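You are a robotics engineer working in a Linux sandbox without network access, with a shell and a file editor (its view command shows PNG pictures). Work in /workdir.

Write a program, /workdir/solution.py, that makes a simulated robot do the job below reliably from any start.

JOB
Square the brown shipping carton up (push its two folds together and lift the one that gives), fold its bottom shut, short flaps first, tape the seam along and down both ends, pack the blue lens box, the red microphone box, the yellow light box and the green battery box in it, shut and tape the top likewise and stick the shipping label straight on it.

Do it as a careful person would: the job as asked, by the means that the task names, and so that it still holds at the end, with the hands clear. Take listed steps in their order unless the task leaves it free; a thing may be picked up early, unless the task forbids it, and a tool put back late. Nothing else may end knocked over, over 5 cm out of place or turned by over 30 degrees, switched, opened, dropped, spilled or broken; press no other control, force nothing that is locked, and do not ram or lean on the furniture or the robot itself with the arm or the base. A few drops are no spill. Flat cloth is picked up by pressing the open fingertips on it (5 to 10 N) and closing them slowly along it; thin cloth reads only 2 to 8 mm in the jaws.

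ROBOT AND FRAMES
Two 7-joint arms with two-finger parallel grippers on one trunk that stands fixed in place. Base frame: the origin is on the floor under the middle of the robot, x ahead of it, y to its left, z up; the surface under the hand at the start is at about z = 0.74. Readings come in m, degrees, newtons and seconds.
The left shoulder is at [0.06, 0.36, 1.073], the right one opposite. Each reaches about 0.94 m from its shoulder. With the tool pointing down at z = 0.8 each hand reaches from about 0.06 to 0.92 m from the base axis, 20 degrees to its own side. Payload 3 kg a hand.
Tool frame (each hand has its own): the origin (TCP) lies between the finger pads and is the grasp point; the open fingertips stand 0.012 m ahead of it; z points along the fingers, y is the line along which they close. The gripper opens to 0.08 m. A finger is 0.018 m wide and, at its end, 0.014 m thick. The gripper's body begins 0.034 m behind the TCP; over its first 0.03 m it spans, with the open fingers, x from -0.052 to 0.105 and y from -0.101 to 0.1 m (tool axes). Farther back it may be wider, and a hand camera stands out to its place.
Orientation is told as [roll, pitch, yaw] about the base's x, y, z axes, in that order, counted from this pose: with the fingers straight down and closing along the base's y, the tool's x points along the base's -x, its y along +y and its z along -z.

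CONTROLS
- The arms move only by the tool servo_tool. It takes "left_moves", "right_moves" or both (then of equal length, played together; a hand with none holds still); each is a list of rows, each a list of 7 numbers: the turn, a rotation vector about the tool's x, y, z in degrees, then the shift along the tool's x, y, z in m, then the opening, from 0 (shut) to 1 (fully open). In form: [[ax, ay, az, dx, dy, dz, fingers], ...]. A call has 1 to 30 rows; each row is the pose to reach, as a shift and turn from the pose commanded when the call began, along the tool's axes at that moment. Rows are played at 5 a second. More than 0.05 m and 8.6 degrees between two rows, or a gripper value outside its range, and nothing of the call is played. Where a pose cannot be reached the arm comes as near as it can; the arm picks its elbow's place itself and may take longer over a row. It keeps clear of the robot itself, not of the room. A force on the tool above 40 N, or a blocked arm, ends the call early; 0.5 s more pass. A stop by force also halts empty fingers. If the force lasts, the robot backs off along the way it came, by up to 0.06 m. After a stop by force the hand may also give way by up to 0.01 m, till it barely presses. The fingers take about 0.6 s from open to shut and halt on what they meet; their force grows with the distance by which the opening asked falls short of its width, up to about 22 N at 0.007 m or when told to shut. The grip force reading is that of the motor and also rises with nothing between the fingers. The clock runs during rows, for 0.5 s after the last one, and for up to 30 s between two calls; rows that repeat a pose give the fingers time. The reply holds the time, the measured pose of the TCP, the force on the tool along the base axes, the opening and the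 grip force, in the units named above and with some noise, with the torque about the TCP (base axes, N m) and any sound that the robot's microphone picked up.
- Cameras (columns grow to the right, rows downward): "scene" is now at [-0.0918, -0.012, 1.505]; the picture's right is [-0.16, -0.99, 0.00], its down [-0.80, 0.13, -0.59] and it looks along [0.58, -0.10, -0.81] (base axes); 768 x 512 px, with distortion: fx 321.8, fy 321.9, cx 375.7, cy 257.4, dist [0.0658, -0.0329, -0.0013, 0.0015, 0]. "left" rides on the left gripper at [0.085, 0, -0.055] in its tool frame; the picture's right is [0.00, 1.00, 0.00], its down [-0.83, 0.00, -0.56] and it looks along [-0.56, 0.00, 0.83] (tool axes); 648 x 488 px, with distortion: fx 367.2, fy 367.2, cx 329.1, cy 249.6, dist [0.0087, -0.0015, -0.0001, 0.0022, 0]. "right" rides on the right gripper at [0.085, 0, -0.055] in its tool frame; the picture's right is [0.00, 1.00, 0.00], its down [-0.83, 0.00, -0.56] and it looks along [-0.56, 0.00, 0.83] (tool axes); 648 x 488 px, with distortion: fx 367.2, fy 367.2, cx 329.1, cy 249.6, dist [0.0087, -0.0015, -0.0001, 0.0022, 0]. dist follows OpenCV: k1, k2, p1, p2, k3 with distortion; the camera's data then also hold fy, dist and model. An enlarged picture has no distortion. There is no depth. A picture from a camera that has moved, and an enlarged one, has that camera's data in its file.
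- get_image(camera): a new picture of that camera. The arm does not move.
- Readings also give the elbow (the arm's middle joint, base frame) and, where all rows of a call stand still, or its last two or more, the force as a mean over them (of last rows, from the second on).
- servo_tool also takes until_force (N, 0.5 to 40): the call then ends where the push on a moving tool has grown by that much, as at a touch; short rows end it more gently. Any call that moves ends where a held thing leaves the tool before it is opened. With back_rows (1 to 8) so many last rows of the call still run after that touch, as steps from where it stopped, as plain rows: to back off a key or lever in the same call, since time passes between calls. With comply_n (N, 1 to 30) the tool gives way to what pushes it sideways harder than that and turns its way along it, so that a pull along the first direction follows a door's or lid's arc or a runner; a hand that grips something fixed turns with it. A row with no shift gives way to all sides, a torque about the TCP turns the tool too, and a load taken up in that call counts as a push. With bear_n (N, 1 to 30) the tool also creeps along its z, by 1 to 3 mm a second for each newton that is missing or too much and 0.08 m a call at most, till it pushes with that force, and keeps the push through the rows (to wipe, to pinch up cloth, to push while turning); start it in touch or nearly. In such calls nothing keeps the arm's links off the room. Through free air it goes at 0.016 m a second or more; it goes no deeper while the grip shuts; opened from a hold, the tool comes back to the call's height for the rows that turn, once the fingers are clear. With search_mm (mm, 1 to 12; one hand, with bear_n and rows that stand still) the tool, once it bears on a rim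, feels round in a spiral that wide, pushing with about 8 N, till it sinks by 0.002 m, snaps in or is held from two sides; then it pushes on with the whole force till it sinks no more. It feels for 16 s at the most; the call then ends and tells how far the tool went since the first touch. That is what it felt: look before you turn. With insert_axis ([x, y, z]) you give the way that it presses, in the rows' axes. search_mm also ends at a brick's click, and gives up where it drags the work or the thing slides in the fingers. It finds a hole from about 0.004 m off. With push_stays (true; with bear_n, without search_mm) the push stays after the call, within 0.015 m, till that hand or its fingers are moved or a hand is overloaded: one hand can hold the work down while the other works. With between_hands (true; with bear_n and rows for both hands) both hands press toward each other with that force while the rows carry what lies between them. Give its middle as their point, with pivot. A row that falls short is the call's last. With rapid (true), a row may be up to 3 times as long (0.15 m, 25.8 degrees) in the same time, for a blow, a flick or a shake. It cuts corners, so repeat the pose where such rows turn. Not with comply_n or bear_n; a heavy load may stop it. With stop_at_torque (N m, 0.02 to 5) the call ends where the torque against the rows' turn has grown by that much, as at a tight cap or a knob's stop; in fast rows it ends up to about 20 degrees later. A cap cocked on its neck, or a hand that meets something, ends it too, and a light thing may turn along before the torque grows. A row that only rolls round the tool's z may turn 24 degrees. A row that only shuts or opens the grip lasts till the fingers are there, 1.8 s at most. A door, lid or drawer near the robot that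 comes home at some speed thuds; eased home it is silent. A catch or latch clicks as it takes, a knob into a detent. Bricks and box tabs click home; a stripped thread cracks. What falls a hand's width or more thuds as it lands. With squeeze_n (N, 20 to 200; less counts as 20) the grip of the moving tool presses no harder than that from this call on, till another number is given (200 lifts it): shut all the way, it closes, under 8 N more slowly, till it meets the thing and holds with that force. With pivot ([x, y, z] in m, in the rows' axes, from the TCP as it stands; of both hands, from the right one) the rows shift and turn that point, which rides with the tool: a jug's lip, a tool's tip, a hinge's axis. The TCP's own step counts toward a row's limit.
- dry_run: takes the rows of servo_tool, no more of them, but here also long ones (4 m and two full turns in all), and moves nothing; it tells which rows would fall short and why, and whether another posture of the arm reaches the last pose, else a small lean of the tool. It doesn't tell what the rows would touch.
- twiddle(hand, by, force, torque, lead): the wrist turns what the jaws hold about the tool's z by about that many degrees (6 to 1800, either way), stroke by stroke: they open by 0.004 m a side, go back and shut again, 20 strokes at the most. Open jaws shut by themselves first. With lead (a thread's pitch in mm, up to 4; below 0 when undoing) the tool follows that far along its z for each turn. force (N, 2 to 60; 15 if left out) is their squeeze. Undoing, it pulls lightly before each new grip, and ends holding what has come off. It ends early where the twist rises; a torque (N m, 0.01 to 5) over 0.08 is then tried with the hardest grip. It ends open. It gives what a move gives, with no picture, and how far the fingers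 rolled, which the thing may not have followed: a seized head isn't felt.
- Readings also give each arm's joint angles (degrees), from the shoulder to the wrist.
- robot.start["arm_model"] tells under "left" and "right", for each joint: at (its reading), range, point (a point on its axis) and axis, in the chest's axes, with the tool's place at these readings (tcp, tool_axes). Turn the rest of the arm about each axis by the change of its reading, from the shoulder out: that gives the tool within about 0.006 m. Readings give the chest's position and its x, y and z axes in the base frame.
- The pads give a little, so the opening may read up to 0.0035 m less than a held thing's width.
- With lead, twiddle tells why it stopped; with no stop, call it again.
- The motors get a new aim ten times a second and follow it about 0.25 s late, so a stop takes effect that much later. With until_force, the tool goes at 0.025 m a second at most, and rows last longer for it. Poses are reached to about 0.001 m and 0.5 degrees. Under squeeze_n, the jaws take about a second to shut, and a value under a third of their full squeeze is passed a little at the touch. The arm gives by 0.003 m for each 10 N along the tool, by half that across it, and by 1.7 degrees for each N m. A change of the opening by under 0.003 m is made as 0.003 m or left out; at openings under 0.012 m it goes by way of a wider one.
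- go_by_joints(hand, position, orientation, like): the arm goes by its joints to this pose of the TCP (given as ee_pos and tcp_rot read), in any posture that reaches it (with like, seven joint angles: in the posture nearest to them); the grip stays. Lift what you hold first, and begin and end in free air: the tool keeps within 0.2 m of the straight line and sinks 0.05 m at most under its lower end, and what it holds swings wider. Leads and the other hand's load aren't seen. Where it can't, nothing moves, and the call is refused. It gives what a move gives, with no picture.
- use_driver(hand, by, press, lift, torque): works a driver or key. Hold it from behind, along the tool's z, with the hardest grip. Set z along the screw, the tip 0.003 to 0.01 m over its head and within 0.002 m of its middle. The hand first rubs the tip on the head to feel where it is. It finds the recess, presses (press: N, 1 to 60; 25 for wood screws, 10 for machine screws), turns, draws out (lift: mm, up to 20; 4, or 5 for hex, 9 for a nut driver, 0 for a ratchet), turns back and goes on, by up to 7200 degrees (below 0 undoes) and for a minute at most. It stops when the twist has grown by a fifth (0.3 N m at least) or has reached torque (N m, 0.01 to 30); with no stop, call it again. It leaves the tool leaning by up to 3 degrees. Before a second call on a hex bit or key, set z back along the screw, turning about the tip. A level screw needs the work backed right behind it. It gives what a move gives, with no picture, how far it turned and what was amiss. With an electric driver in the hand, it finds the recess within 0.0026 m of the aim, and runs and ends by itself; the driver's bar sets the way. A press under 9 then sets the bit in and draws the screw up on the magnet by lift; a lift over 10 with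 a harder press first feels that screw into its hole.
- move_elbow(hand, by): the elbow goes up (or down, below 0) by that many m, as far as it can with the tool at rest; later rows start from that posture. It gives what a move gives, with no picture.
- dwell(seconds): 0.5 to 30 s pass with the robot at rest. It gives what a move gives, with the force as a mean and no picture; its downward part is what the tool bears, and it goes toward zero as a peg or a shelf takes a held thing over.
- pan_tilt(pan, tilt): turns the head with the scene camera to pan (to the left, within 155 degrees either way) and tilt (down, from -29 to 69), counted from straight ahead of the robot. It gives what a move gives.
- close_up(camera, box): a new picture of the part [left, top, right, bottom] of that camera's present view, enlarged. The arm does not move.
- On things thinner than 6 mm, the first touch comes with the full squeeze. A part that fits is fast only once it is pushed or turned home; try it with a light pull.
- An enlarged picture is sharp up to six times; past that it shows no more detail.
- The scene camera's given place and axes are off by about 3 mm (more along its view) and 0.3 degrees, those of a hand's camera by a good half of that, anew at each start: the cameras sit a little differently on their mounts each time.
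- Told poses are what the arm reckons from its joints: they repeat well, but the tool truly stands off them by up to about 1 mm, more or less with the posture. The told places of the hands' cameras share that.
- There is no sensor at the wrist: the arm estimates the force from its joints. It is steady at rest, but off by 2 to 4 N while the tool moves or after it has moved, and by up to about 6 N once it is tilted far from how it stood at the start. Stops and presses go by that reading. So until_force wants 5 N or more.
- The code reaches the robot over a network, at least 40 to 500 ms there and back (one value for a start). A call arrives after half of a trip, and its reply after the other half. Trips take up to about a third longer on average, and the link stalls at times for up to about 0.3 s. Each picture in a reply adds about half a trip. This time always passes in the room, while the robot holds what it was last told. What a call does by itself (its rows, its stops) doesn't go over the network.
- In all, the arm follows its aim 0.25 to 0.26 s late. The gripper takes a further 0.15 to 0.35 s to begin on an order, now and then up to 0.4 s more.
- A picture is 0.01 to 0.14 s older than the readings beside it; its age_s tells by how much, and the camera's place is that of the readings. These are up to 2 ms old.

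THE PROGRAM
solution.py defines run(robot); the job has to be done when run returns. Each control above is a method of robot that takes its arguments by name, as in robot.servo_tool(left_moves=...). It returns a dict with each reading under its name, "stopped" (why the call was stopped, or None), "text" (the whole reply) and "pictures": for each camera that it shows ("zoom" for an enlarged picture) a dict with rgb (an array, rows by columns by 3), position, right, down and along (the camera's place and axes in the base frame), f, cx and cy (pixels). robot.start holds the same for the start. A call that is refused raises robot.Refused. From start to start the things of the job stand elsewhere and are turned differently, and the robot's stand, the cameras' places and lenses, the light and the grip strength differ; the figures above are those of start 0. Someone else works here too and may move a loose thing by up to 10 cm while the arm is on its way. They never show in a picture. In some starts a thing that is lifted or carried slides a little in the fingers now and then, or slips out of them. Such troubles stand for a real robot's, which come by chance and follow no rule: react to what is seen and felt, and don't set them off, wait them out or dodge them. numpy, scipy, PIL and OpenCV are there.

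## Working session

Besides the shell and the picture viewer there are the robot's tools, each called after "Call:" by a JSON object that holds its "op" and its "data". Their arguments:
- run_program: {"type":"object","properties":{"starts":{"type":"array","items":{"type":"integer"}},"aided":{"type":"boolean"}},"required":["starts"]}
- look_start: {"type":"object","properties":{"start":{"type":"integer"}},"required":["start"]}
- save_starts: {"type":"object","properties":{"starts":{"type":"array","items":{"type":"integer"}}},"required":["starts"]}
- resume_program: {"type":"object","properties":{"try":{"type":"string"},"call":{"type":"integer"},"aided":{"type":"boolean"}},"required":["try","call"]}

Start 0 reads:
time: 0.0
left_ee_pos: [0.5883, 0.323, 1.0477]
left_tcp_rot: [0.0, 0.0, 0.1]
left_wrist_force: [0.0, 0.0, 0.0]
left_ft_torque: [0.0, 0.0, 0.0]
left_gripper_width: 0.0801
left_gripper_force: 0.1
left_joint angles: [3.4, -1.6, 0.6, 124.1, 0.0, 57.6, 4.1]
left_elbow: [0.1329, 0.3552, 1.391]
right_ee_pos: [0.4799, -0.0702, 0.9972]
right_tcp_rot: [0.0, 0.0, 0.1]
right_wrist_force: [0.0, 0.0, 0.0]
right_ft_torque: [0.0, 0.0, 0.0]
right_gripper_width: 0.0801
right_gripper_force: 0.0
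right_joint angles: [28.7, -1.1, 5.9, 131.5, 0.1, 49.6, 34.4]
right_elbow: [0.1231, -0.316, 1.3911]
chest position: [0.0001, 0.0, 1.0729]
chest axes: [[1.0, 0.0004, 0.0], [-0.0004, 1.0, 0.0], [0.0, 0.0, 1.0]]
head pan, tilt: [-9.4, 53.9]
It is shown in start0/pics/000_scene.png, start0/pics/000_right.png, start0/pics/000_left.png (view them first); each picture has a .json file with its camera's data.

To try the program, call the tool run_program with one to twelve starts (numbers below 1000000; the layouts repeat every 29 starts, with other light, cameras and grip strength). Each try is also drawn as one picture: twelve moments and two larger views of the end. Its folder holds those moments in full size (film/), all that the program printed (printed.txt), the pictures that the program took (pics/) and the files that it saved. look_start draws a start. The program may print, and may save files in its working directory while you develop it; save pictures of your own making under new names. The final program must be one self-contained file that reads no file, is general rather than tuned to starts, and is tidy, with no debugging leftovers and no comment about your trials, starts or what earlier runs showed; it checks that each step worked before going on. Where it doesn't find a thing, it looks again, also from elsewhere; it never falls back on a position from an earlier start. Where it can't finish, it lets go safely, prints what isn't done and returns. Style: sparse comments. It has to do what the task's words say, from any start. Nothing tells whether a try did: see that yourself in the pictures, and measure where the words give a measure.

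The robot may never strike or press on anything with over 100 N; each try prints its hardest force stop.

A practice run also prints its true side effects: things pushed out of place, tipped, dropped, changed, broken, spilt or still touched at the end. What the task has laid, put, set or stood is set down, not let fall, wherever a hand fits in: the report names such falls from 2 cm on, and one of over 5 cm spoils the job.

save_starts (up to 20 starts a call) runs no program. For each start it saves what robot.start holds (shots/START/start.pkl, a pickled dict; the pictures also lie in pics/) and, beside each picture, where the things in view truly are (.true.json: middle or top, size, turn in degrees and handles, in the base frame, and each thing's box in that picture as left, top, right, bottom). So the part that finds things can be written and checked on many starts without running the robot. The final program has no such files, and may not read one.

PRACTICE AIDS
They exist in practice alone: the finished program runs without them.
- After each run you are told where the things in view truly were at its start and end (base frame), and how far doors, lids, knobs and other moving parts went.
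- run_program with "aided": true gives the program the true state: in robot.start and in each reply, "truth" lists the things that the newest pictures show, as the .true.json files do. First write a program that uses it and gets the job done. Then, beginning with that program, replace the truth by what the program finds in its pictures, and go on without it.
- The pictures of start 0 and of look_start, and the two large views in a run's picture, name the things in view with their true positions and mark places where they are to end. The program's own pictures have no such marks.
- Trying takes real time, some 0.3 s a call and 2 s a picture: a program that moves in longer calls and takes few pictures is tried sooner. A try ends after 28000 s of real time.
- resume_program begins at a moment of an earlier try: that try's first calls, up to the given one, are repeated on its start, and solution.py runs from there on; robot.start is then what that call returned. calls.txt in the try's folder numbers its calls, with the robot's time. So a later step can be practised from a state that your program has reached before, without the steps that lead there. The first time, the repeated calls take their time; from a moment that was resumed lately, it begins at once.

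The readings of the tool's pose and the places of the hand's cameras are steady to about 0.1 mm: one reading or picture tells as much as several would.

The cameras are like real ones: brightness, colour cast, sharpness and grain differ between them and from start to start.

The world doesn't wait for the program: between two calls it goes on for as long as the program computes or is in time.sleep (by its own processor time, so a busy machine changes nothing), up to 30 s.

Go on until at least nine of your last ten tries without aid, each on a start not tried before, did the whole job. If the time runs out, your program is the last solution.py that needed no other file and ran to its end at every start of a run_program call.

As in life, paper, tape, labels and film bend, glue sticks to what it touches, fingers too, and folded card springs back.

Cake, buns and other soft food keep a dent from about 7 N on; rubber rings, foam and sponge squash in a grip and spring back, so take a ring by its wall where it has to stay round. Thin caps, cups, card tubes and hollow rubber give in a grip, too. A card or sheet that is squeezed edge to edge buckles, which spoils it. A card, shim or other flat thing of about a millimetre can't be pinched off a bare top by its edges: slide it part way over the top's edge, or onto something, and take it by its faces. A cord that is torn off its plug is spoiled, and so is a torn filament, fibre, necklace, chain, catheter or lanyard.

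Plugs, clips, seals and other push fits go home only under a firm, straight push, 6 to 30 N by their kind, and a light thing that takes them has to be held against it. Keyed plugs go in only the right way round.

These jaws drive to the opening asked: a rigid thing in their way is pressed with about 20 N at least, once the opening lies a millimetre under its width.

```bash
cd /workdir; ls -laR . | head -50; cat start0/pics/*.json; nproc; free -g; python3 --version
```

```text
.:
total 16
drwxr-xr-x  4 agent agent 4096 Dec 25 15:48 .
drwxr-xr-x 22 root  root  4096 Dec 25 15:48 ..
drwxr-xr-x  2 agent agent 4096 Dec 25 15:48 pics
drwxr-xr-x  3 agent agent 4096 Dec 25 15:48 start0

./pics:
total 8
drwxr-xr-x 2 agent agent 4096 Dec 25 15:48 .
drwxr-xr-x 4 agent agent 4096 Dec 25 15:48 ..

./start0:
total 12
drwxr-xr-x 3 agent agent 4096 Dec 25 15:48 .
drwxr-xr-x 4 agent agent 4096 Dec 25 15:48 ..
drwxr-xr-x 2 agent agent 4096 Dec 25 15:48 pics

./start0/pics:
total 1296
drwxr-xr-x 2 agent agent   4096 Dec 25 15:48 .
drwxr-xr-x 3 agent agent   4096 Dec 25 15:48 ..
-rw-r--r-- 1 agent agent    272 Jan  1  1970 000_left.json
-rw-r--r-- 1 agent agent 393236 Jan  1  1970 000_left.png
-rw-r--r-- 1 agent agent    274 Jan  1  1970 000_right.json
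-rw-r--r-- 1 agent agent 396351 Jan  1  1970 000_right.png
-rw-r--r-- 1 agent agent    278 Jan  1  1970 000_scene.json
-rw-r--r-- 1 agent agent 510868 Jan  1  1970 000_scene.png
{"position": [0.5036, 0.323, 1.1023], "right": [-0.0018, 1.0, -0.0001], "down": [0.8272, 0.0016, 0.5618], "along": [0.5618, 0.001, -0.8272], "f": 367.2, "cx": 329.1, "cy": 249.6, "fy": 367.2, "dist": [0.0087, -0.0015, -0.0001, 0.0022, 0], "model": "radial", "age_s": 0.04}{"position": [0.3946, -0.07, 1.0528], "right": [-0.0023, 1.0, -0.0006], "down": [0.8267, 0.0023, 0.5626], "along": [0.5626, 0.0007, -0.8267], "f": 367.2, "cx": 329.1, "cy": 249.6, "fy": 367.2, "dist": [0.0087, -0.0015, -0.0001, 0.0022, 0], "model": "radial", "age_s": 0.049}{"position": [-0.0918, -0.012, 1.505], "right": [-0.1635, -0.9865, 0.0], "down": [-0.7974, 0.1321, -0.5888], "along": [0.5809, -0.0963, -0.8083], "f": 321.8, "cx": 375.7, "cy": 257.4, "fy": 321.9, "dist": [0.0658, -0.0329, -0.0013, 0.0015, 0], "model": "radial", "age_s": 0.036}2
               total        used        free      shared  buff/cache   available
Mem:               3           0           3           0           0           3
Swap:              0           0           0
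Python 3.13.15
```

View /workdir/start0/pics/000_scene.png

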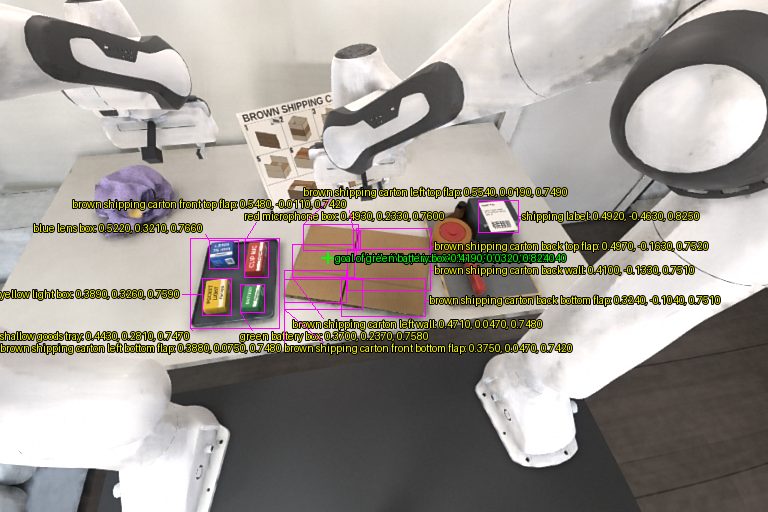

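View /workdir/start0/pics/000_right.png

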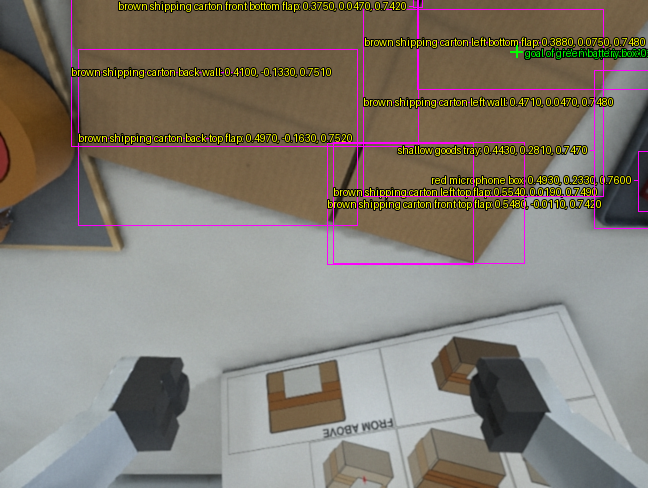

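View /workdir/start0/pics/000_left.png

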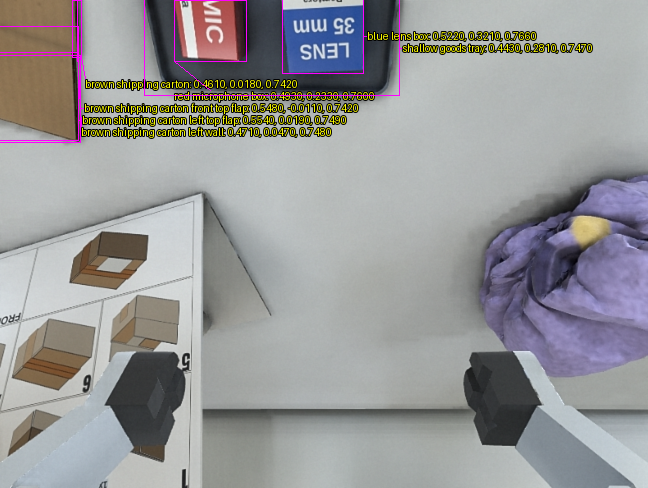

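Call:
{"op": "save_starts", "data": {"starts": [0,1,2,3,4,5,6,7,8,9,10,11,12,13,14,15,16,17,18,19]}}

```text
shots/0: start.pkl, pics/000_scene.true.json, pics/000_right.true.json, pics/000_left.true.json
shots/1: start.pkl, pics/000_scene.true.json, pics/000_right.true.json, pics/000_left.true.json
shots/2: start.pkl, pics/000_scene.true.json, pics/000_right.true.json, pics/000_left.true.json
shots/3: start.pkl, pics/000_scene.true.json, pics/000_right.true.json, pics/000_left.true.json
shots/4: start.pkl, pics/000_scene.true.json, pics/000_right.true.json, pics/000_left.true.json
shots/5: start.pkl, pics/000_scene.true.json, pics/000_right.true.json, pics/000_left.true.json
shots/6: start.pkl, pics/000_scene.true.json, pics/000_right.true.json, pics/000_left.true.json
shots/7: start.pkl, pics/000_scene.true.json, pics/000_right.true.json, pics/000_left.true.json
shots/8: start.pkl, pics/000_scene.true.json, pics/000_right.true.json, pics/000_left.true.json
shots/9: start.pkl, pics/000_scene.true.json, pics/000_right.true.json, pics/000_left.true.json
shots/10: start.pkl, pics/000_scene.true.json, pics/000_right.true.json, pics/000_left.true.json
shots/11: start.pkl, pics/000_scene.true.json, pics/000_right.true.json, pics/000_left.true.json
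shots/12: start.pkl, pics/000_scene.true.json, pics/000_right.true.json, pics/000_left.true.json
shots/13: start.pkl, pics/000_scene.true.json, pics/000_right.true.json, pics/000_left.true.json
shots/14: start.pkl, pics/000_scene.true.json, pics/000_right.true.json, pics/000_left.true.json
shots/15: start.pkl, pics/000_scene.true.json, pics/000_right.true.json, pics/000_left.true.json
shots/16: start.pkl, pics/000_scene.true.json, pics/000_right.true.json, pics/000_left.true.json
shots/17: start.pkl, pics/000_scene.true.json, pics/000_right.true.json, pics/000_left.true.json
shots/18: start.pkl, pics/000_scene.true.json, pics/000_right.true.json, pics/000_left.true.json
shots/19: start.pkl, pics/000_scene.true.json, pics/000_right.true.json, pics/000_left.true.json
```

Call:
{"op": "save_starts", "data": {"starts": [20,21,22,23,24,25,26,27,28]}}

```text
shots/20: start.pkl, pics/000_scene.true.json, pics/000_right.true.json, pics/000_left.true.json
shots/21: start.pkl, pics/000_scene.true.json, pics/000_right.true.json, pics/000_left.true.json
shots/22: start.pkl, pics/000_scene.true.json, pics/000_right.true.json, pics/000_left.true.json
shots/23: start.pkl, pics/000_scene.true.json, pics/000_right.true.json, pics/000_left.true.json
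shots/24: start.pkl, pics/000_scene.true.json, pics/000_right.true.json, pics/000_left.true.json
shots/25: start.pkl, pics/000_scene.true.json, pics/000_right.true.json, pics/000_left.true.json
shots/26: start.pkl, pics/000_scene.true.json, pics/000_right.true.json, pics/000_left.true.json
shots/27: start.pkl, pics/000_scene.true.json, pics/000_right.true.json, pics/000_left.true.json
shots/28: start.pkl, pics/000_scene.true.json, pics/000_right.true.json, pics/000_left.true.json
```

```bash
cd /workdir; ls shots/0 shots/0/pics; cat shots/0/pics/000_scene.true.json; python3 -c "
import pickle
d=pickle.load(open('shots/0/start.pkl','rb'))
for k,v in d.items():
    if k=='pictures':
        for c,p in v.items(): print(c,{a:(b if a!='rgb' else b.shape) for a,b in p.items()})
    else: print(k,':',v)
"; pip list 2>/dev/null
```

```text
shots/0:
pics
start.pkl

shots/0/pics:
000_left.json
000_left.png
000_left.true.json
000_right.json
000_right.png
000_right.true.json
000_scene.json
000_scene.png
000_scene.true.json
{"time_s": 0.0, "things": [{"name": "brown shipping carton", "centre": [0.461, 0.018, 0.742], "size": [0.22, 0.101, 0.004], "yaw": -109.0, "tilt": 0, "foot_top_z": [0.74, 0.744]}, {"name": "blue lens box", "centre": [0.522, 0.321, 0.766], "size": [0.058, 0.058, 0.044], "yaw": -88.0, "tilt": 0, "foot_top_z": [0.744, 0.788], "box": [209, 240, 238, 268]}, {"name": "brown shipping carton inside", "top": [0.419, 0.032, 0.824], "size": [0.208, 0.148], "yaw": -109.0}, {"name": "red microphone box", "centre": [0.493, 0.233, 0.76], "size": [0.1, 0.044, 0.032], "yaw": -4.0, "tilt": 0, "foot_top_z": [0.744, 0.776], "box": [244, 241, 268, 277]}, {"name": "yellow light box", "centre": [0.389, 0.326, 0.759], "size": [0.085, 0.052, 0.03], "yaw": 1.0, "tilt": 0, "foot_top_z": [0.744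, 0.774], "box": [202, 278, 231, 315]}, {"name": "green battery box", "centre": [0.37, 0.237, 0.758], "size": [0.066, 0.044, 0.028], "yaw": -7.0, "tilt": 0, "foot_top_z": [0.744, 0.772], "box": [240, 284, 264, 312]}, {"name": "shipping label", "centre": [0.492, -0.463, 0.825], "size": [0.076, 0.114, 0.0], "yaw": -92.0, "tilt": 0, "foot_top_z": [0.824, 0.826], "box": [478, 200, 518, 232]}, {"name": "brown shipping carton back top flap", "centre": [0.497, -0.163, 0.752], "handles": [[0.527, -0.173, 0.752]], "moves": "turns", "axis": [0.32, 0.95, 0.0], "pivot": [0.458, -0.15, 0.751], "now": -0.2, "shut_open": [90.0, 0.0], "box": [356, 228, 430, 259]}, {"name": "brown shipping carton back wall", "centre": [0.41, -0.133, 0.751], "moves": "turns", "axis": [-0.95, 0.32, 0.0], "pivot": [0.375, -0.238, 0.749], "now": 178.0, "shut_open": [90.0, 0.0], "box": [347, 249, 430, 290]}, {"name": "brown shipping carton front top flap", "centre": [0.548, -0.011, 0.742], "handles": [[0.578, -0.022, 0.742]], "moves": "turns", "axis": [-0.32, -0.95, 0.0], "pivot": [0.509, 0.002, 0.742], "now": 0.0, "shut_open": [90.0, 0.0], "box": [353, 230, 360, 250]}, {"name": "brown shipping carton left top flap", "centre": [0.554, 0.019, 0.749], "handles": [[0.584, 0.008, 0.749]], "moves": "turns", "axis": [0.32, 0.95, -0.03], "pivot": [0.515, 0.032, 0.749], "now": 0.0, "shut_open": [90.0, 0.0], "box": [303, 224, 358, 250]}, {"name": "brown shipping carton left wall", "centre": [0.471, 0.047, 0.748], "moves": "turns", "axis": [-0.95, 0.32, 0.0], "pivot": [0.445, -0.029, 0.75], "now": 2.0, "shut_open": [90.0, 0.0], "box": [292, 244, 354, 277]}, {"name": "brown shipping carton back bottom flap", "centre": [0.324, -0.104, 0.751], "handles": [[0.282, -0.128, 0.751]], "moves": "turns", "axis": [-0.32, -0.95, 0.0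], "pivot": [0.362, -0.117, 0.751], "now": 0.0, "shut_open": [90.0, 0.0], "box": [341, 278, 425, 316]}, {"name": "brown shipping carton front bottom flap", "centre": [0.375, 0.047, 0.742], "handles": [[0.356, 0.091, 0.742]], "moves": "turns", "axis": [0.32, 0.95, 0.0], "pivot": [0.413, 0.034, 0.742], "now": 0.0, "shut_open": [90.0, 0.0], "box": [284, 279, 362, 309]}, {"name": "brown shipping carton left bottom flap", "centre": [0.388, 0.075, 0.748], "handles": [[0.349, 0.061, 0.749]], "moves": "turns", "axis": [-0.32, -0.95, 0.03], "pivot": [0.427, 0.062, 0.748], "now": 0.0, "shut_open": [90.0, 0.0], "box": [284, 270, 346, 302]}, {"name": "shallow goods tray", "centre": [0.443, 0.281, 0.747], "size": [0.2, 0.26, 0.014], "yaw": -92.0, "tilt": 0, "foot_top_z": [0.74, 0.754], "box": [190, 238, 279, 328]}]}stopped : None
text : time: 0.0
left_ee_pos: [0.5883, 0.323, 1.0477]
left_tcp_rot: [0.0, 0.0, 0.1]
left_wrist_force: [0.0, 0.0, 0.0]
left_ft_torque: [0.0, 0.0, 0.0]
left_gripper_width: 0.0801
left_gripper_force: 0.1
left_joint angles: [3.4, -1.6, 0.6, 124.1, 0.0, 57.6, 4.1]
left_elbow: [0.1329, 0.3552, 1.391]
right_ee_pos: [0.4799, -0.0702, 0.9972]
right_tcp_rot: [0.0, 0.0, 0.1]
right_wrist_force: [0.0, 0.0, 0.0]
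right_ft_torque: [0.0, 0.0, 0.0]
right_gripper_width: 0.0801
right_gripper_force: 0.0
right_joint angles: [28.7, -1.1, 5.9, 131.5, 0.1, 49.6, 34.4]
right_elbow: [0.1231, -0.316, 1.3911]
chest position: [0.0001, 0.0, 1.0729]
chest axes: [[1.0, 0.0004, 0.0], [-0.0004, 1.0, 0.0], [0.0, 0.0, 1.0]]
head pan, tilt: [-9.4, 53.9]
time : 0.0
left_ee_pos : [0.5883, 0.323, 1.0477]
left_tcp_rot : [0.0, 0.0, 0.1]
left_wrist_force : [0.0, 0.0, 0.0]
left_ft_torque : [0.0, 0.0, 0.0]
left_gripper_width : 0.0801
left_gripper_force : 0.1
left_joint angles : [3.4, -1.6, 0.6, 124.1, 0.0, 57.6, 4.1]
left_elbow : [0.1329, 0.3552, 1.391]
right_ee_pos : [0.4799, -0.0702, 0.9972]
right_tcp_rot : [0.0, 0.0, 0.1]
right_wrist_force : [0.0, 0.0, 0.0]
right_ft_torque : [0.0, 0.0, 0.0]
right_gripper_width : 0.0801
right_gripper_force : 0.0
right_joint angles : [28.7, -1.1, 5.9, 131.5, 0.1, 49.6, 34.4]
right_elbow : [0.1231, -0.316, 1.3911]
chest position : [0.0001, 0.0, 1.0729]
chest axes : [[1.0, 0.0004, 0.0], [-0.0004, 1.0, 0.0], [0.0, 0.0, 1.0]]
head pan, tilt : [-9.4, 53.9]
scene {'position': array([-0.0918, -0.012 ,  1.505 ]), 'right': array([-0.1635, -0.9865,  0.    ]), 'down': array([-0.7974,  0.1321, -0.5888]), 'along': array([ 0.5809, -0.0963, -0.8083]), 'f': 321.8, 'cx': 375.7, 'cy': 257.4, 'fy': 321.9, 'dist': array([ 0.0658, -0.0329, -0.0013,  0.0015,  0.    ]), 'model': 'radial', 'age_s': 0.036, 'rgb': (512, 768, 3)}
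right {'position': array([ 0.3946, -0.07  ,  1.0528]), 'right': array([-2.3e-03,  1.0e+00, -6.0e-04]), 'down': array([0.8267, 0.0023, 0.5626]), 'along': array([ 5.626e-01,  7.000e-04, -8.267e-01]), 'f': 367.2, 'cx': 329.1, 'cy': 249.6, 'fy': 367.2, 'dist': array([ 0.0087, -0.0015, -0.0001,  0.0022,  0.    ]), 'model': 'radial', 'age_s': 0.049, 'rgb': (488, 648, 3)}
left {'position': array([0.5036, 0.323 , 1.1023]), 'right': array([-1.8e-03,  1.0e+00, -1.0e-04]), 'down': array([0.8272, 0.0016, 0.5618]), 'along': array([ 0.5618,  0.001 , -0.8272]), 'f': 367.2, 'cx': 329.1, 'cy': 249.6, 'fy': 367.2, 'dist': array([ 0.0087, -0.0015, -0.0001,  0.0022,  0.    ]), 'model': 'radial', 'age_s': 0.04, 'rgb': (488, 648, 3)}
arm_model : {'left': {'at': [3.44, -1.65, 0.59, 124.11, 0.04, 57.56, 4.06], 'range': [[-164.0, 164.0], [-99.0, 99.0], [-164.0, 164.0], [6.0, 174.0], [-164.0, 164.0], [-33.0, 179.0], [-209.0, 119.0]], 'point': [[0.06, 0.36, 0.0], [0.06, 0.36, 0.0], [0.0509, 0.3605, 0.3159], [0.1332, 0.3548, 0.3182], [0.5006, 0.329, 0.1818], [0.5006, 0.329, 0.1818], [0.5883, 0.3228, 0.0747]], 'axis': [[0.0, 0.0, -1.0], [0.0599, 0.9982, 0.0], [0.0287, -0.0017, -0.9996], [0.0701, 0.9975, 0.0003], [-0.8417, 0.059, 0.5367], [0.0697, 0.9976, -0.0003], [0.0003, 0.0003, 1.0]], 'slides': [False, False, False, False, False, False, False], 'tcp': [0.5883, 0.3228, -0.0253], 'tool_axes': [[-1.0, -0.001, 0.0003], [-0.001, 1.0, -0.0003], [-0.0003, -0.0003, -1.0]]}, 'right': {'at': [28.7, -1.12, 5.88, 131.55, 0.09, 49.58, 34.44], 'range': [[-164.0, 164.0], [-99.0, 99.0], [-164.0, 164.0], [6.0, 174.0], [-164.0, 164.0], [-33.0, 179.0], [-209.0, 119.0]], 'point': [[0.06, -0.36, 0.0], [0.06, -0.36, 0.0], [0.0546, -0.363, 0.3159], [0.1225, -0.3162, 0.3175], [0.4074, -0.1202, 0.1313], [0.4074, -0.1202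, 0.1313], [0.48, -0.0704, 0.0243]], 'axis': [[0.0, 0.0, 1.0], [-0.4803, 0.8771, 0.0], [-0.0172, -0.0094, 0.9998], [-0.5675, 0.8234, -0.002], [0.6275, 0.4309, -0.6485], [-0.5667, 0.824, -0.0008], [0.0003, -0.0007, -1.0]], 'slides': [False, False, False, False, False, False, False], 'tcp': [0.48, -0.0705, -0.0757], 'tool_axes': [[-1.0, -0.0014, -0.0003], [-0.0014, 1.0, -0.0007], [0.0003, -0.0007, -1.0]]}}
```

```bash
cd /workdir; mkdir -p v; python3 -c "
import cv2,numpy as np
ims=[cv2.imread(f'shots/{i}/pics/000_scene.png') for i in range(29)]
for k in range(0,29,6):
    s=ims[k:k+6]
    while len(s)<6: s.append(np.zeros_like(ims[0]))
    for j,im in enumerate(s): cv2.putText(im,str(k+j),(10,30),0,1,(0,0,255),2)
    cv2.imwrite(f'v/m{k}.png',np.vstack([np.hstack(s[0:2]),np.hstack(s[2:4]),np.hstack(s[4:6])]))
"
```

```text
(no output)
```

View /workdir/v/m0.png

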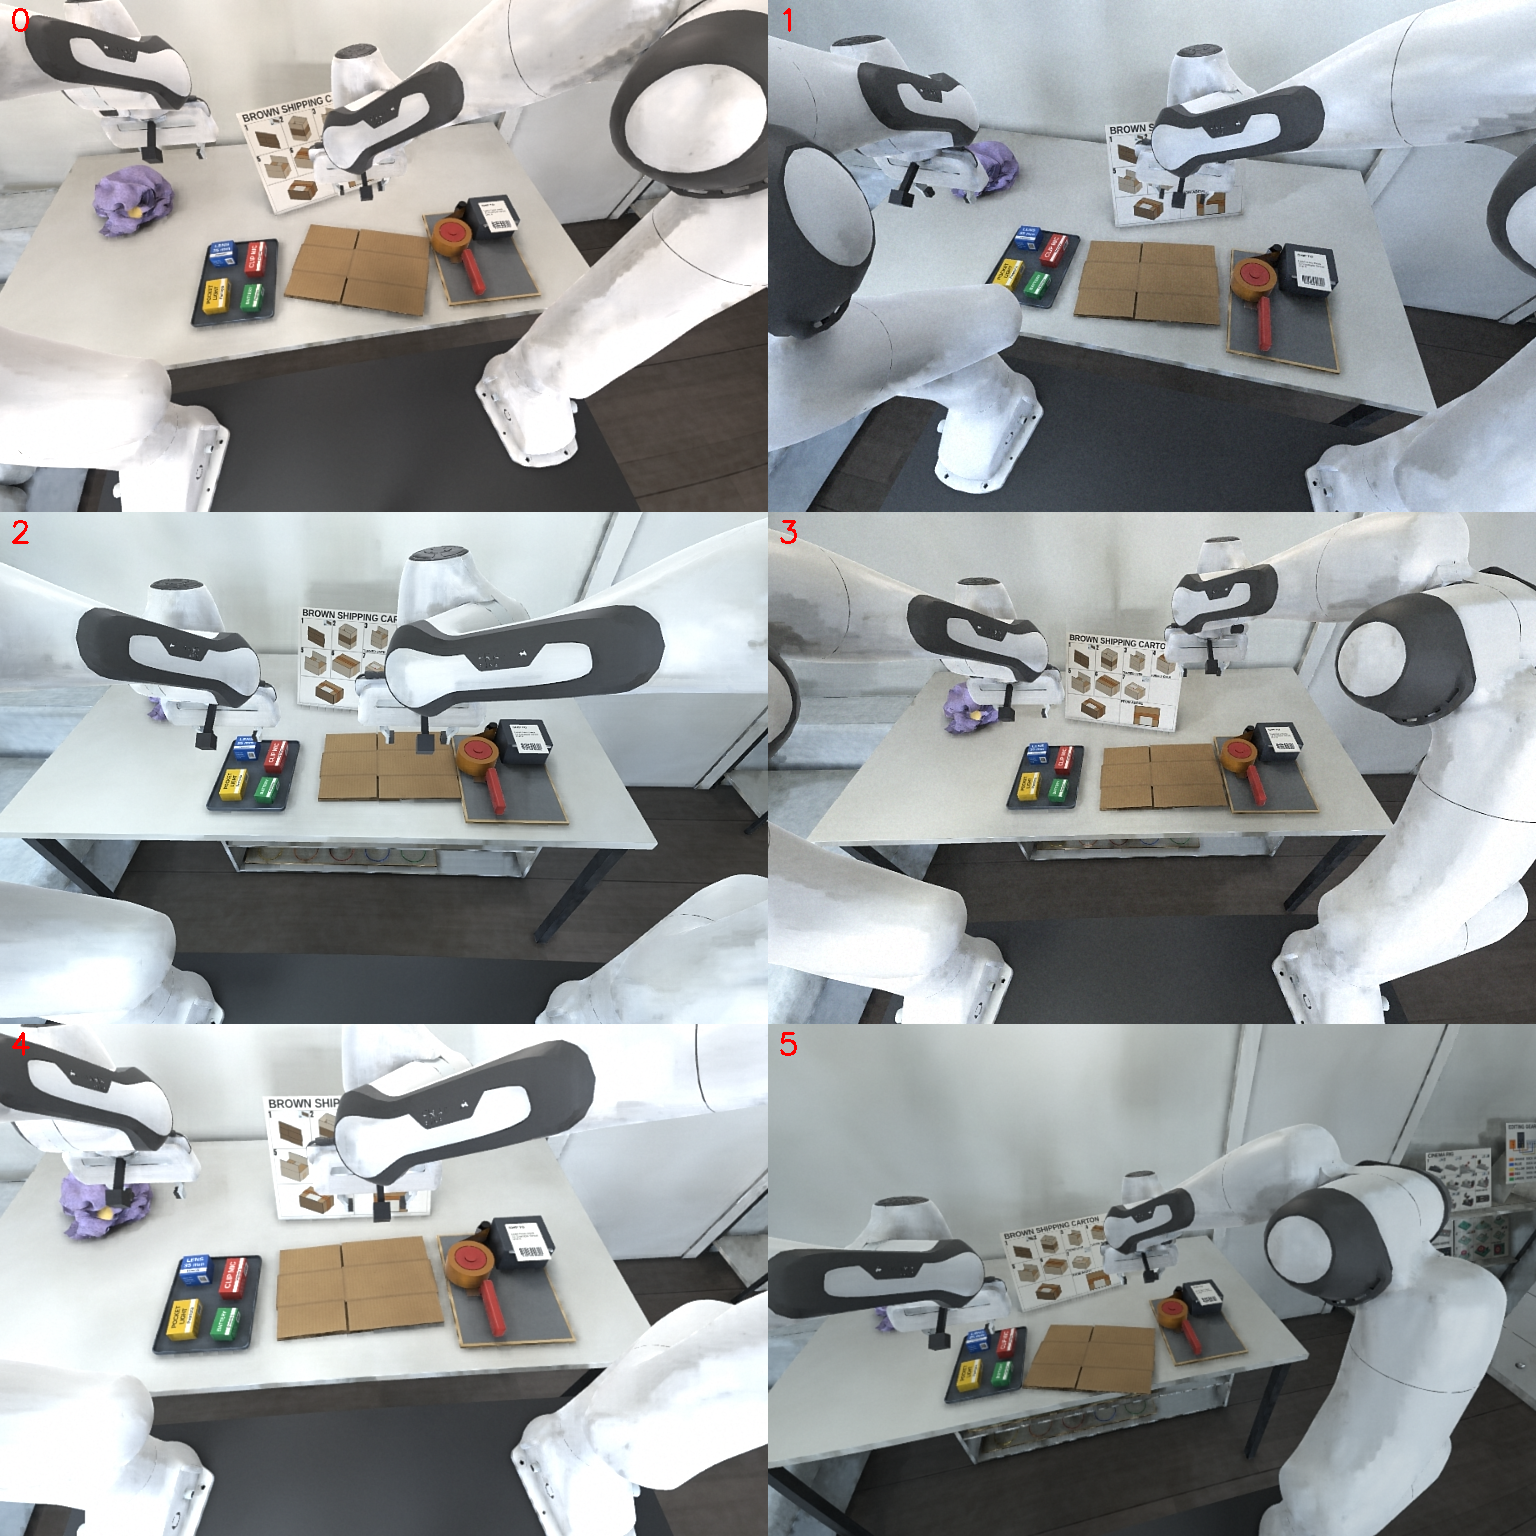

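Call:
{"op": "look_start", "data": {"start": 1}}

```text
time: 0.0
left_ee_pos: [0.3676, 0.5253, 1.0439]
left_tcp_rot: [-0.1, 0.1, 0.0]
left_wrist_force: [0.0, 0.0, 0.0]
left_ft_torque: [0.0, 0.0, 0.0]
left_gripper_width: 0.08
left_gripper_force: 0.0
left_joint angles: [-29.5, -34.2, 1.2, 155.6, 0.8, 58.7, -28.9]
left_elbow: [-0.0341, 0.305, 1.381]
right_ee_pos: [0.4834, 0.0476, 1.0278]
right_tcp_rot: [0.0, 0.0, 0.0]
right_wrist_force: [0.0, 0.0, 0.0]
right_ft_torque: [0.0, 0.0, 0.0]
right_gripper_width: 0.08
right_gripper_force: 0.0
right_joint angles: [39.6, 9.1, 4.5, 113.5, -0.8, 57.3, 44.5]
right_elbow: [0.1569, -0.271, 1.3719]
chest position: [0.0001, 0.0, 1.0732]
chest axes: [[1.0, 0.0, 0.0], [0.0, 1.0, 0.0], [0.0, 0.0, 1.0]]
head pan, tilt: [11.4, 51.0]
pictures: runs/003_start1/pics/000_scene.png, runs/003_start1/pics/000_right.png, runs/003_start1/pics/000_left.png
```

```bash
cd /workdir; python3 -c "
import json,pickle
for i in range(29):
    t=json.load(open(f'shots/{i}/pics/000_scene.true.json'))['things']
    d=pickle.load(open(f'shots/{i}/start.pkl','rb'))
    D={x['name']:x for x in t}
    def f(n):
        x=D.get(n)
        if not x: return '-'
        return f\"{x.get('centre',x.get('top'))} {x.get('yaw')} {x.get('size')}\"
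    print(i,'chest',d['chest position'],'cam',d['pictures']['scene']['position'],d['head pan, tilt'],d['pictures']['scene']['f'],d['pictures']['left']['f'])
    print('   carton',f('brown shipping carton'),'in',f('brown shipping carton inside'))
    print('   label',f('shipping label'),'tray',f('shallow goods tray'))
    print('   other', [n for n in D if not n.startswith('brown') and n not in ('shipping label','shallow goods tray','blue lens box','red microphone box','yellow light box','green battery box')])
"
```

```text
0 chest [0.0001, 0.0, 1.0729] cam [-0.0918 -0.012   1.505 ] [-9.4, 53.9] 321.8 367.2
   carton [0.461, 0.018, 0.742] -109.0 [0.22, 0.101, 0.004] in [0.419, 0.032, 0.824] -109.0 [0.208, 0.148]
   label [0.492, -0.463, 0.825] -92.0 [0.076, 0.114, 0.0] tray [0.443, 0.281, 0.747] -92.0 [0.2, 0.26, 0.014]
   other []
1 chest [0.0001, 0.0, 1.0732] cam [-0.0894  0.0151  1.5088] [11.4, 51.0] 336.2 367.2
   carton [0.439, 0.19, 0.742] -83.0 [0.22, 0.101, 0.004] in [0.394, 0.185, 0.823] -83.0 [0.208, 0.148]
   label [0.5, -0.297, 0.825] -90.0 [0.076, 0.114, 0.0] tray [0.43, 0.445, 0.747] -90.0 [0.2, 0.26, 0.014]
   other ['red tape gun']
2 chest [0.0001, 0.0, 1.073] cam [-8.3800e-02  1.5000e-03  1.5151e+00] [1.1, 46.4] 379.2 367.2
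   carton [0.672, 0.062, 0.742] -88.0 [0.22, 0.101, 0.004] in [0.627, 0.061, 0.823] -88.0 [0.208, 0.148]
   label [0.7, -0.397, 0.825] -90.0 [0.076, 0.114, 0.0] tray [0.63, 0.345, 0.747] -90.0 [0.2, 0.26, 0.014]
   other []
3 chest [-0.0001, -0.0, 1.0732] cam [-0.0849 -0.0021  1.5134] [-1.5, 47.6] 317.7 367.2
   carton [0.591, 0.013, 0.742] -89.0 [0.22, 0.101, 0.004] in [0.547, 0.012, 0.823] -89.0 [0.208, 0.148]
   label [0.662, -0.453, 0.825] -90.0 [0.076, 0.114, 0.0] tray [0.597, 0.29, 0.747] -90.0 [0.2, 0.26, 0.014]
   other ['red tape gun']
4 chest [0.0001, 0.0002, 1.0731] cam [-0.0904 -0.0053  1.5058] [-4.1, 53.3] 385.1 367.2
   carton [0.462, 0.079, 0.742] -87.0 [0.22, 0.101, 0.004] in [0.417, 0.077, 0.823] -87.0 [0.208, 0.148]
   label [0.504, -0.407, 0.825] -90.0 [0.076, 0.114, 0.0] tray [0.438, 0.336, 0.747] -90.0 [0.2, 0.26, 0.014]
   other []
5 chest [0.0, -0.0002, 1.073] cam [-0.0787 -0.0201  1.5306] [-13.2, 35.8] 313.3 367.2
   carton [0.648, 0.053, 0.742] -108.0 [0.22, 0.101, 0.004] in [0.606, 0.066, 0.823] -108.0 [0.208, 0.148]
   label [0.75, -0.447, 0.825] -90.0 [0.076, 0.114, 0.0] tray -
   other ['red tape gun', 'packing tool board']
6 chest [0.0, -0.0, 1.0731] cam [-0.0898 -0.0121  1.5077] [-9.3, 51.9] 339.1 367.2
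   carton [0.408, -0.006, 0.742] -92.0 [0.22, 0.101, 0.004] in [0.364, -0.004, 0.823] -92.0 [0.208, 0.148]
   label [0.5, -0.498, 0.825] -93.0 [0.076, 0.114, 0.0] tray [0.467, 0.246, 0.747] -93.0 [0.2, 0.26, 0.014]
   other ['red tape gun', 'packing tool board']
7 chest [0.0, -0.0, 1.0731] cam [-0.0889  0.0166  1.51  ] [12.5, 50.1] 315.1 367.2
   carton [0.457, 0.182, 0.742] -81.0 [0.22, 0.101, 0.004] in [0.413, 0.175, 0.823] -81.0 [0.208, 0.148]
   label [0.55, -0.297, 0.825] -90.0 [0.076, 0.114, 0.0] tray [0.48, 0.445, 0.747] -90.0 [0.2, 0.26, 0.014]
   other ['red tape gun', 'carton leaflet']
8 chest [0.0, -0.0001, 1.0732] cam [-0.0902  0.0036  1.5058] [2.8, 53.3] 323.0 367.2
   carton [0.442, 0.21, 0.742] -87.0 [0.22, 0.101, 0.004] in [0.398, 0.208, 0.823] -87.0 [0.208, 0.148]
   label [0.516, -0.303, 0.825] -90.0 [0.076, 0.114, 0.0] tray [0.441, 0.438, 0.747] -90.0 [0.2, 0.26, 0.014]
   other ['red tape gun']
9 chest [-0.0001, -0.0, 1.073] cam [-0.0863 -0.0044  1.5114] [-3.2, 49.1] 392.1 367.2
   carton [0.566, 0.099, 0.742] -81.0 [0.22, 0.101, 0.004] in [0.522, 0.092, 0.823] -81.0 [0.208, 0.148]
   label [0.584, -0.406, 0.825] -94.0 [0.076, 0.114, 0.0] tray [0.562, 0.339, 0.747] -94.0 [0.2, 0.26, 0.014]
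   other ['red tape gun']
10 chest [-0.0001, -0.0002, 1.0729] cam [-0.0906 -0.0069  1.5056] [-5.3, 53.4] 341.1 367.2
   carton [0.466, 0.022, 0.742] -113.0 [0.22, 0.101, 0.004] in [0.425, 0.04, 0.823] -113.0 [0.208, 0.148]
   label [0.512, -0.462, 0.825] -90.0 [0.076, 0.114, 0.0] tray [0.441, 0.28, 0.747] -90.0 [0.2, 0.26, 0.014]
   other ['carton leaflet', 'red tape gun', 'lilac t-shirt']
11 chest [0.0001, 0.0001, 1.0732] cam [-0.0889  0.0028  1.5075] [2.1, 52.0] 351.5 367.2
   carton [0.458, 0.138, 0.742] -101.0 [0.22, 0.101, 0.004] in [0.414, 0.146, 0.823] -101.0 [0.208, 0.148]
   label [0.548, -0.37, 0.825] -91.0 [0.076, 0.114, 0.0] tray [0.487, 0.373, 0.747] -91.0 [0.2, 0.26, 0.014]
   other ['red tape gun']
12 chest [-0.0, 0.0001, 1.0731] cam [-0.0871  0.0021  1.5101] [1.6, 50.1] 316.1 367.2
   carton [0.502, 0.12, 0.742] -91.0 [0.22, 0.101, 0.004] in [0.458, 0.121, 0.823] -91.0 [0.208, 0.148]
   label [0.595, -0.348, 0.825] -90.0 [0.076, 0.114, 0.0] tray [0.53, 0.395, 0.747] -90.0 [0.2, 0.26, 0.014]
   other ['red tape gun', 'packing tool board']
13 chest [0.0, -0.0001, 1.073] cam [-0.0846 -0.0073  1.5143] [-5.2, 46.9] 342.5 367.2
   carton [0.639, 0.053, 0.742] -81.0 [0.22, 0.101, 0.004] in [0.595, 0.046, 0.823] -81.0 [0.208, 0.148]
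   label [0.701, -0.42, 0.825] -90.0 [0.076, 0.114, 0.0] tray [0.638, 0.323, 0.747] -90.0 [0.2, 0.26, 0.014]
   other ['red tape gun']
14 chest [0.0001, 0.0001, 1.073] cam [-0.0894  0.0056  1.5071] [4.3, 52.3] 330.7 367.2
   carton [0.447, 0.134, 0.742] -88.0 [0.22, 0.101, 0.004] in [0.402, 0.132, 0.823] -88.0 [0.208, 0.148]
   label [0.5, -0.347, 0.825] -90.0 [0.076, 0.114, 0.0] tray [0.43, 0.395, 0.747] -90.0 [0.2, 0.26, 0.014]
   other ['carton leaflet']
15 chest [-0.0, 0.0001, 1.0731] cam [-8.8800e-02  9.0000e-04  1.5075e+00] [0.7, 52.0] 320.0 367.2
   carton [0.511, 0.067, 0.742] -102.0 [0.22, 0.101, 0.004] in [0.467, 0.076, 0.823] -102.0 [0.208, 0.148]
   label [0.561, -0.41, 0.825] -90.0 [0.076, 0.114, 0.0] tray [0.485, 0.331, 0.747] -90.0 [0.2, 0.26, 0.014]
   other ['red tape gun', 'packing tool board']
16 chest [0.0, 0.0003, 1.0732] cam [-0.0844 -0.0024  1.5141] [-1.8, 47.1] 314.7 367.2
   carton [0.552, 0.038, 0.742] -83.0 [0.22, 0.101, 0.004] in [0.508, 0.032, 0.823] -83.0 [0.208, 0.148]
   label [0.583, -0.457, 0.825] -95.0 [0.076, 0.114, 0.0] tray [0.576, 0.288, 0.747] -95.0 [0.2, 0.26, 0.014]
   other ['red tape gun', 'carton leaflet']
17 chest [0.0001, -0.0, 1.0731] cam [-0.0875 -0.0024  1.5095] [-1.8, 50.4] 327.2 367.2
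   carton [0.557, 0.113, 0.742] -99.0 [0.22, 0.101, 0.004] in [0.513, 0.12, 0.823] -99.0 [0.208, 0.148]
   label [0.603, -0.369, 0.825] -90.0 [0.076, 0.114, 0.0] tray [0.533, 0.373, 0.747] -90.0 [0.2, 0.26, 0.014]
   other []
18 chest [-0.0, 0.0, 1.0729] cam [-9.1100e-02 -7.0000e-04  1.5046e+00] [-0.6, 54.2] 370.9 367.2
   carton [0.448, 0.054, 0.742] -86.0 [0.22, 0.101, 0.004] in [0.404, 0.051, 0.823] -86.0 [0.208, 0.148]
   label [0.504, -0.418, 0.825] -91.0 [0.076, 0.114, 0.0] tray [0.446, 0.325, 0.747] -91.0 [0.2, 0.26, 0.014]
   other []
19 chest [-0.0002, -0.0002, 1.073] cam [-0.0876  0.0066  1.5073] [4.9, 51.2] 313.8 367.2
   carton [0.465, 0.145, 0.742] -90.0 [0.22, 0.101, 0.004] in [0.42, 0.145, 0.823] -90.0 [0.208, 0.148]
   label [0.55, -0.347, 0.825] -90.0 [0.076, 0.114, 0.0] tray [0.48, 0.395, 0.747] -90.0 [0.2, 0.26, 0.014]
   other ['red tape gun']
20 chest [0.0001, 0.0001, 1.0728] cam [-0.0902 -0.0075  1.5063] [-5.8, 52.9] 349.2 367.2
   carton [0.49, -0.016, 0.742] -76.0 [0.22, 0.101, 0.004] in [0.447, -0.027, 0.823] -76.0 [0.208, 0.148]
   label [0.53, -0.506, 0.825] -92.0 [0.076, 0.114, 0.0] tray [0.488, 0.238, 0.747] -92.0 [0.2, 0.26, 0.014]
   other ['red tape gun']
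21 chest [0.0, 0.0002, 1.0731] cam [-0.0834 -0.0028  1.5159] [-2.0, 45.9] 345.5 367.2
   carton [0.606, 0.091, 0.742] -99.0 [0.22, 0.101, 0.004] in [0.562, 0.098, 0.823] -99.0 [0.208, 0.148]
   label [0.695, -0.407, 0.825] -91.0 [0.076, 0.114, 0.0] tray [0.632, 0.336, 0.747] -91.0 [0.2, 0.26, 0.014]
   other ['red tape gun', 'packing tool board', 'label feeder']
22 chest [0.0001, -0.0, 1.0728] cam [-8.6800e-02  6.0000e-04  1.5104e+00] [0.5, 49.8] 310.7 367.2
   carton [0.5, 0.129, 0.742] -86.0 [0.22, 0.101, 0.004] in [0.456, 0.126, 0.823] -86.0 [0.208, 0.148]
   label [0.538, -0.367, 0.825] -93.0 [0.076, 0.114, 0.0] tray [0.513, 0.378, 0.747] -93.0 [0.2, 0.26, 0.014]
   other ['carton leaflet', 'red tape gun']
23 chest [0.0, -0.0, 1.073] cam [-0.0864 -0.0062  1.5115] [-4.6, 49.0] 351.1 367.2
   carton [0.536, -0.023, 0.742] -98.0 [0.22, 0.101, 0.004] in [0.492, -0.017, 0.823] -98.0 [0.208, 0.148]
   label [0.6, -0.497, 0.825] -90.0 [0.076, 0.114, 0.0] tray [0.53, 0.245, 0.747] -90.0 [0.2, 0.26, 0.014]
   other ['red tape gun']
24 chest [-0.0001, 0.0001, 1.0731] cam [-0.084   0.0029  1.5148] [2.1, 46.6] 360.5 367.2
   carton [0.589, 0.121, 0.742] -89.0 [0.22, 0.101, 0.004] in [0.544, 0.12, 0.823] -89.0 [0.208, 0.148]
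   label [0.642, -0.353, 0.825] -91.0 [0.076, 0.114, 0.0] tray [0.586, 0.39, 0.747] -91.0 [0.2, 0.26, 0.014]
   other ['red tape gun']
25 chest [0.0, -0.0, 1.073] cam [-0.0833 -0.0041  1.5162] [-2.9, 45.6] 308.1 367.2
   carton [0.557, 0.113, 0.742] -92.0 [0.22, 0.101, 0.004] in [0.512, 0.115, 0.823] -92.0 [0.208, 0.148]
   label [0.7, -0.397, 0.825] -90.0 [0.076, 0.114, 0.0] tray [0.63, 0.345, 0.747] -90.0 [0.2, 0.26, 0.014]
   other []
26 chest [-0.0, -0.0001, 1.0727] cam [-0.0914 -0.0089  1.5049] [-7.0, 54.0] 388.3 367.2
   carton [0.454, 0.06, 0.742] -102.0 [0.22, 0.101, 0.004] in [0.41, 0.07, 0.823] -102.0 [0.208, 0.148]
   label [0.514, -0.447, 0.825] -91.0 [0.076, 0.114, 0.0] tray [0.455, 0.296, 0.747] -91.0 [0.2, 0.26, 0.014]
   other []
27 chest [0.0001, 0.0001, 1.0729] cam [-0.0873 -0.0059  1.51  ] [-4.4, 50.1] 337.7 367.2
   carton [0.492, 0.061, 0.742] -94.0 [0.22, 0.101, 0.004] in [0.448, 0.064, 0.823] -94.0 [0.208, 0.148]
   label [0.546, -0.413, 0.825] -92.0 [0.076, 0.114, 0.0] tray [0.504, 0.331, 0.747] -92.0 [0.2, 0.26, 0.014]
   other ['carton leaflet', 'red tape gun']
28 chest [0.0003, -0.0001, 1.0731] cam [-0.0888  0.0053  1.5078] [4.0, 51.8] 331.7 367.2
   carton [0.459, 0.097, 0.742] -95.0 [0.22, 0.101, 0.004] in [0.415, 0.101, 0.823] -95.0 [0.208, 0.148]
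   label [0.501, -0.398, 0.825] -91.0 [0.076, 0.114, 0.0] tray [0.439, 0.345, 0.747] -91.0 [0.2, 0.26, 0.014]
   other ['carton leaflet', 'red tape gun']
```

```bash
cd /workdir; cat > solution.py <<'EOF'
import numpy as np
def run(robot):
    print(dir(robot))
    r = robot.servo_tool(right_moves=[[0,0,0,0,-0.04*(i+1),-0.02*(i+1),1] for i in range(10)])
    print(r['text']); print(r['pictures'].keys())
    r = robot.close_up(camera='scene', box=[230,85,400,225])
    print(r['text'])
    r = robot.close_up(camera='scene', box=[410,185,550,315])
    r = robot.close_up(camera='scene', box=[270,205,440,325])
    r = robot.get_image(camera='right')
    print(r['text'])
    print(r.get('truth'))
EOF
```

```text
(no output)
```

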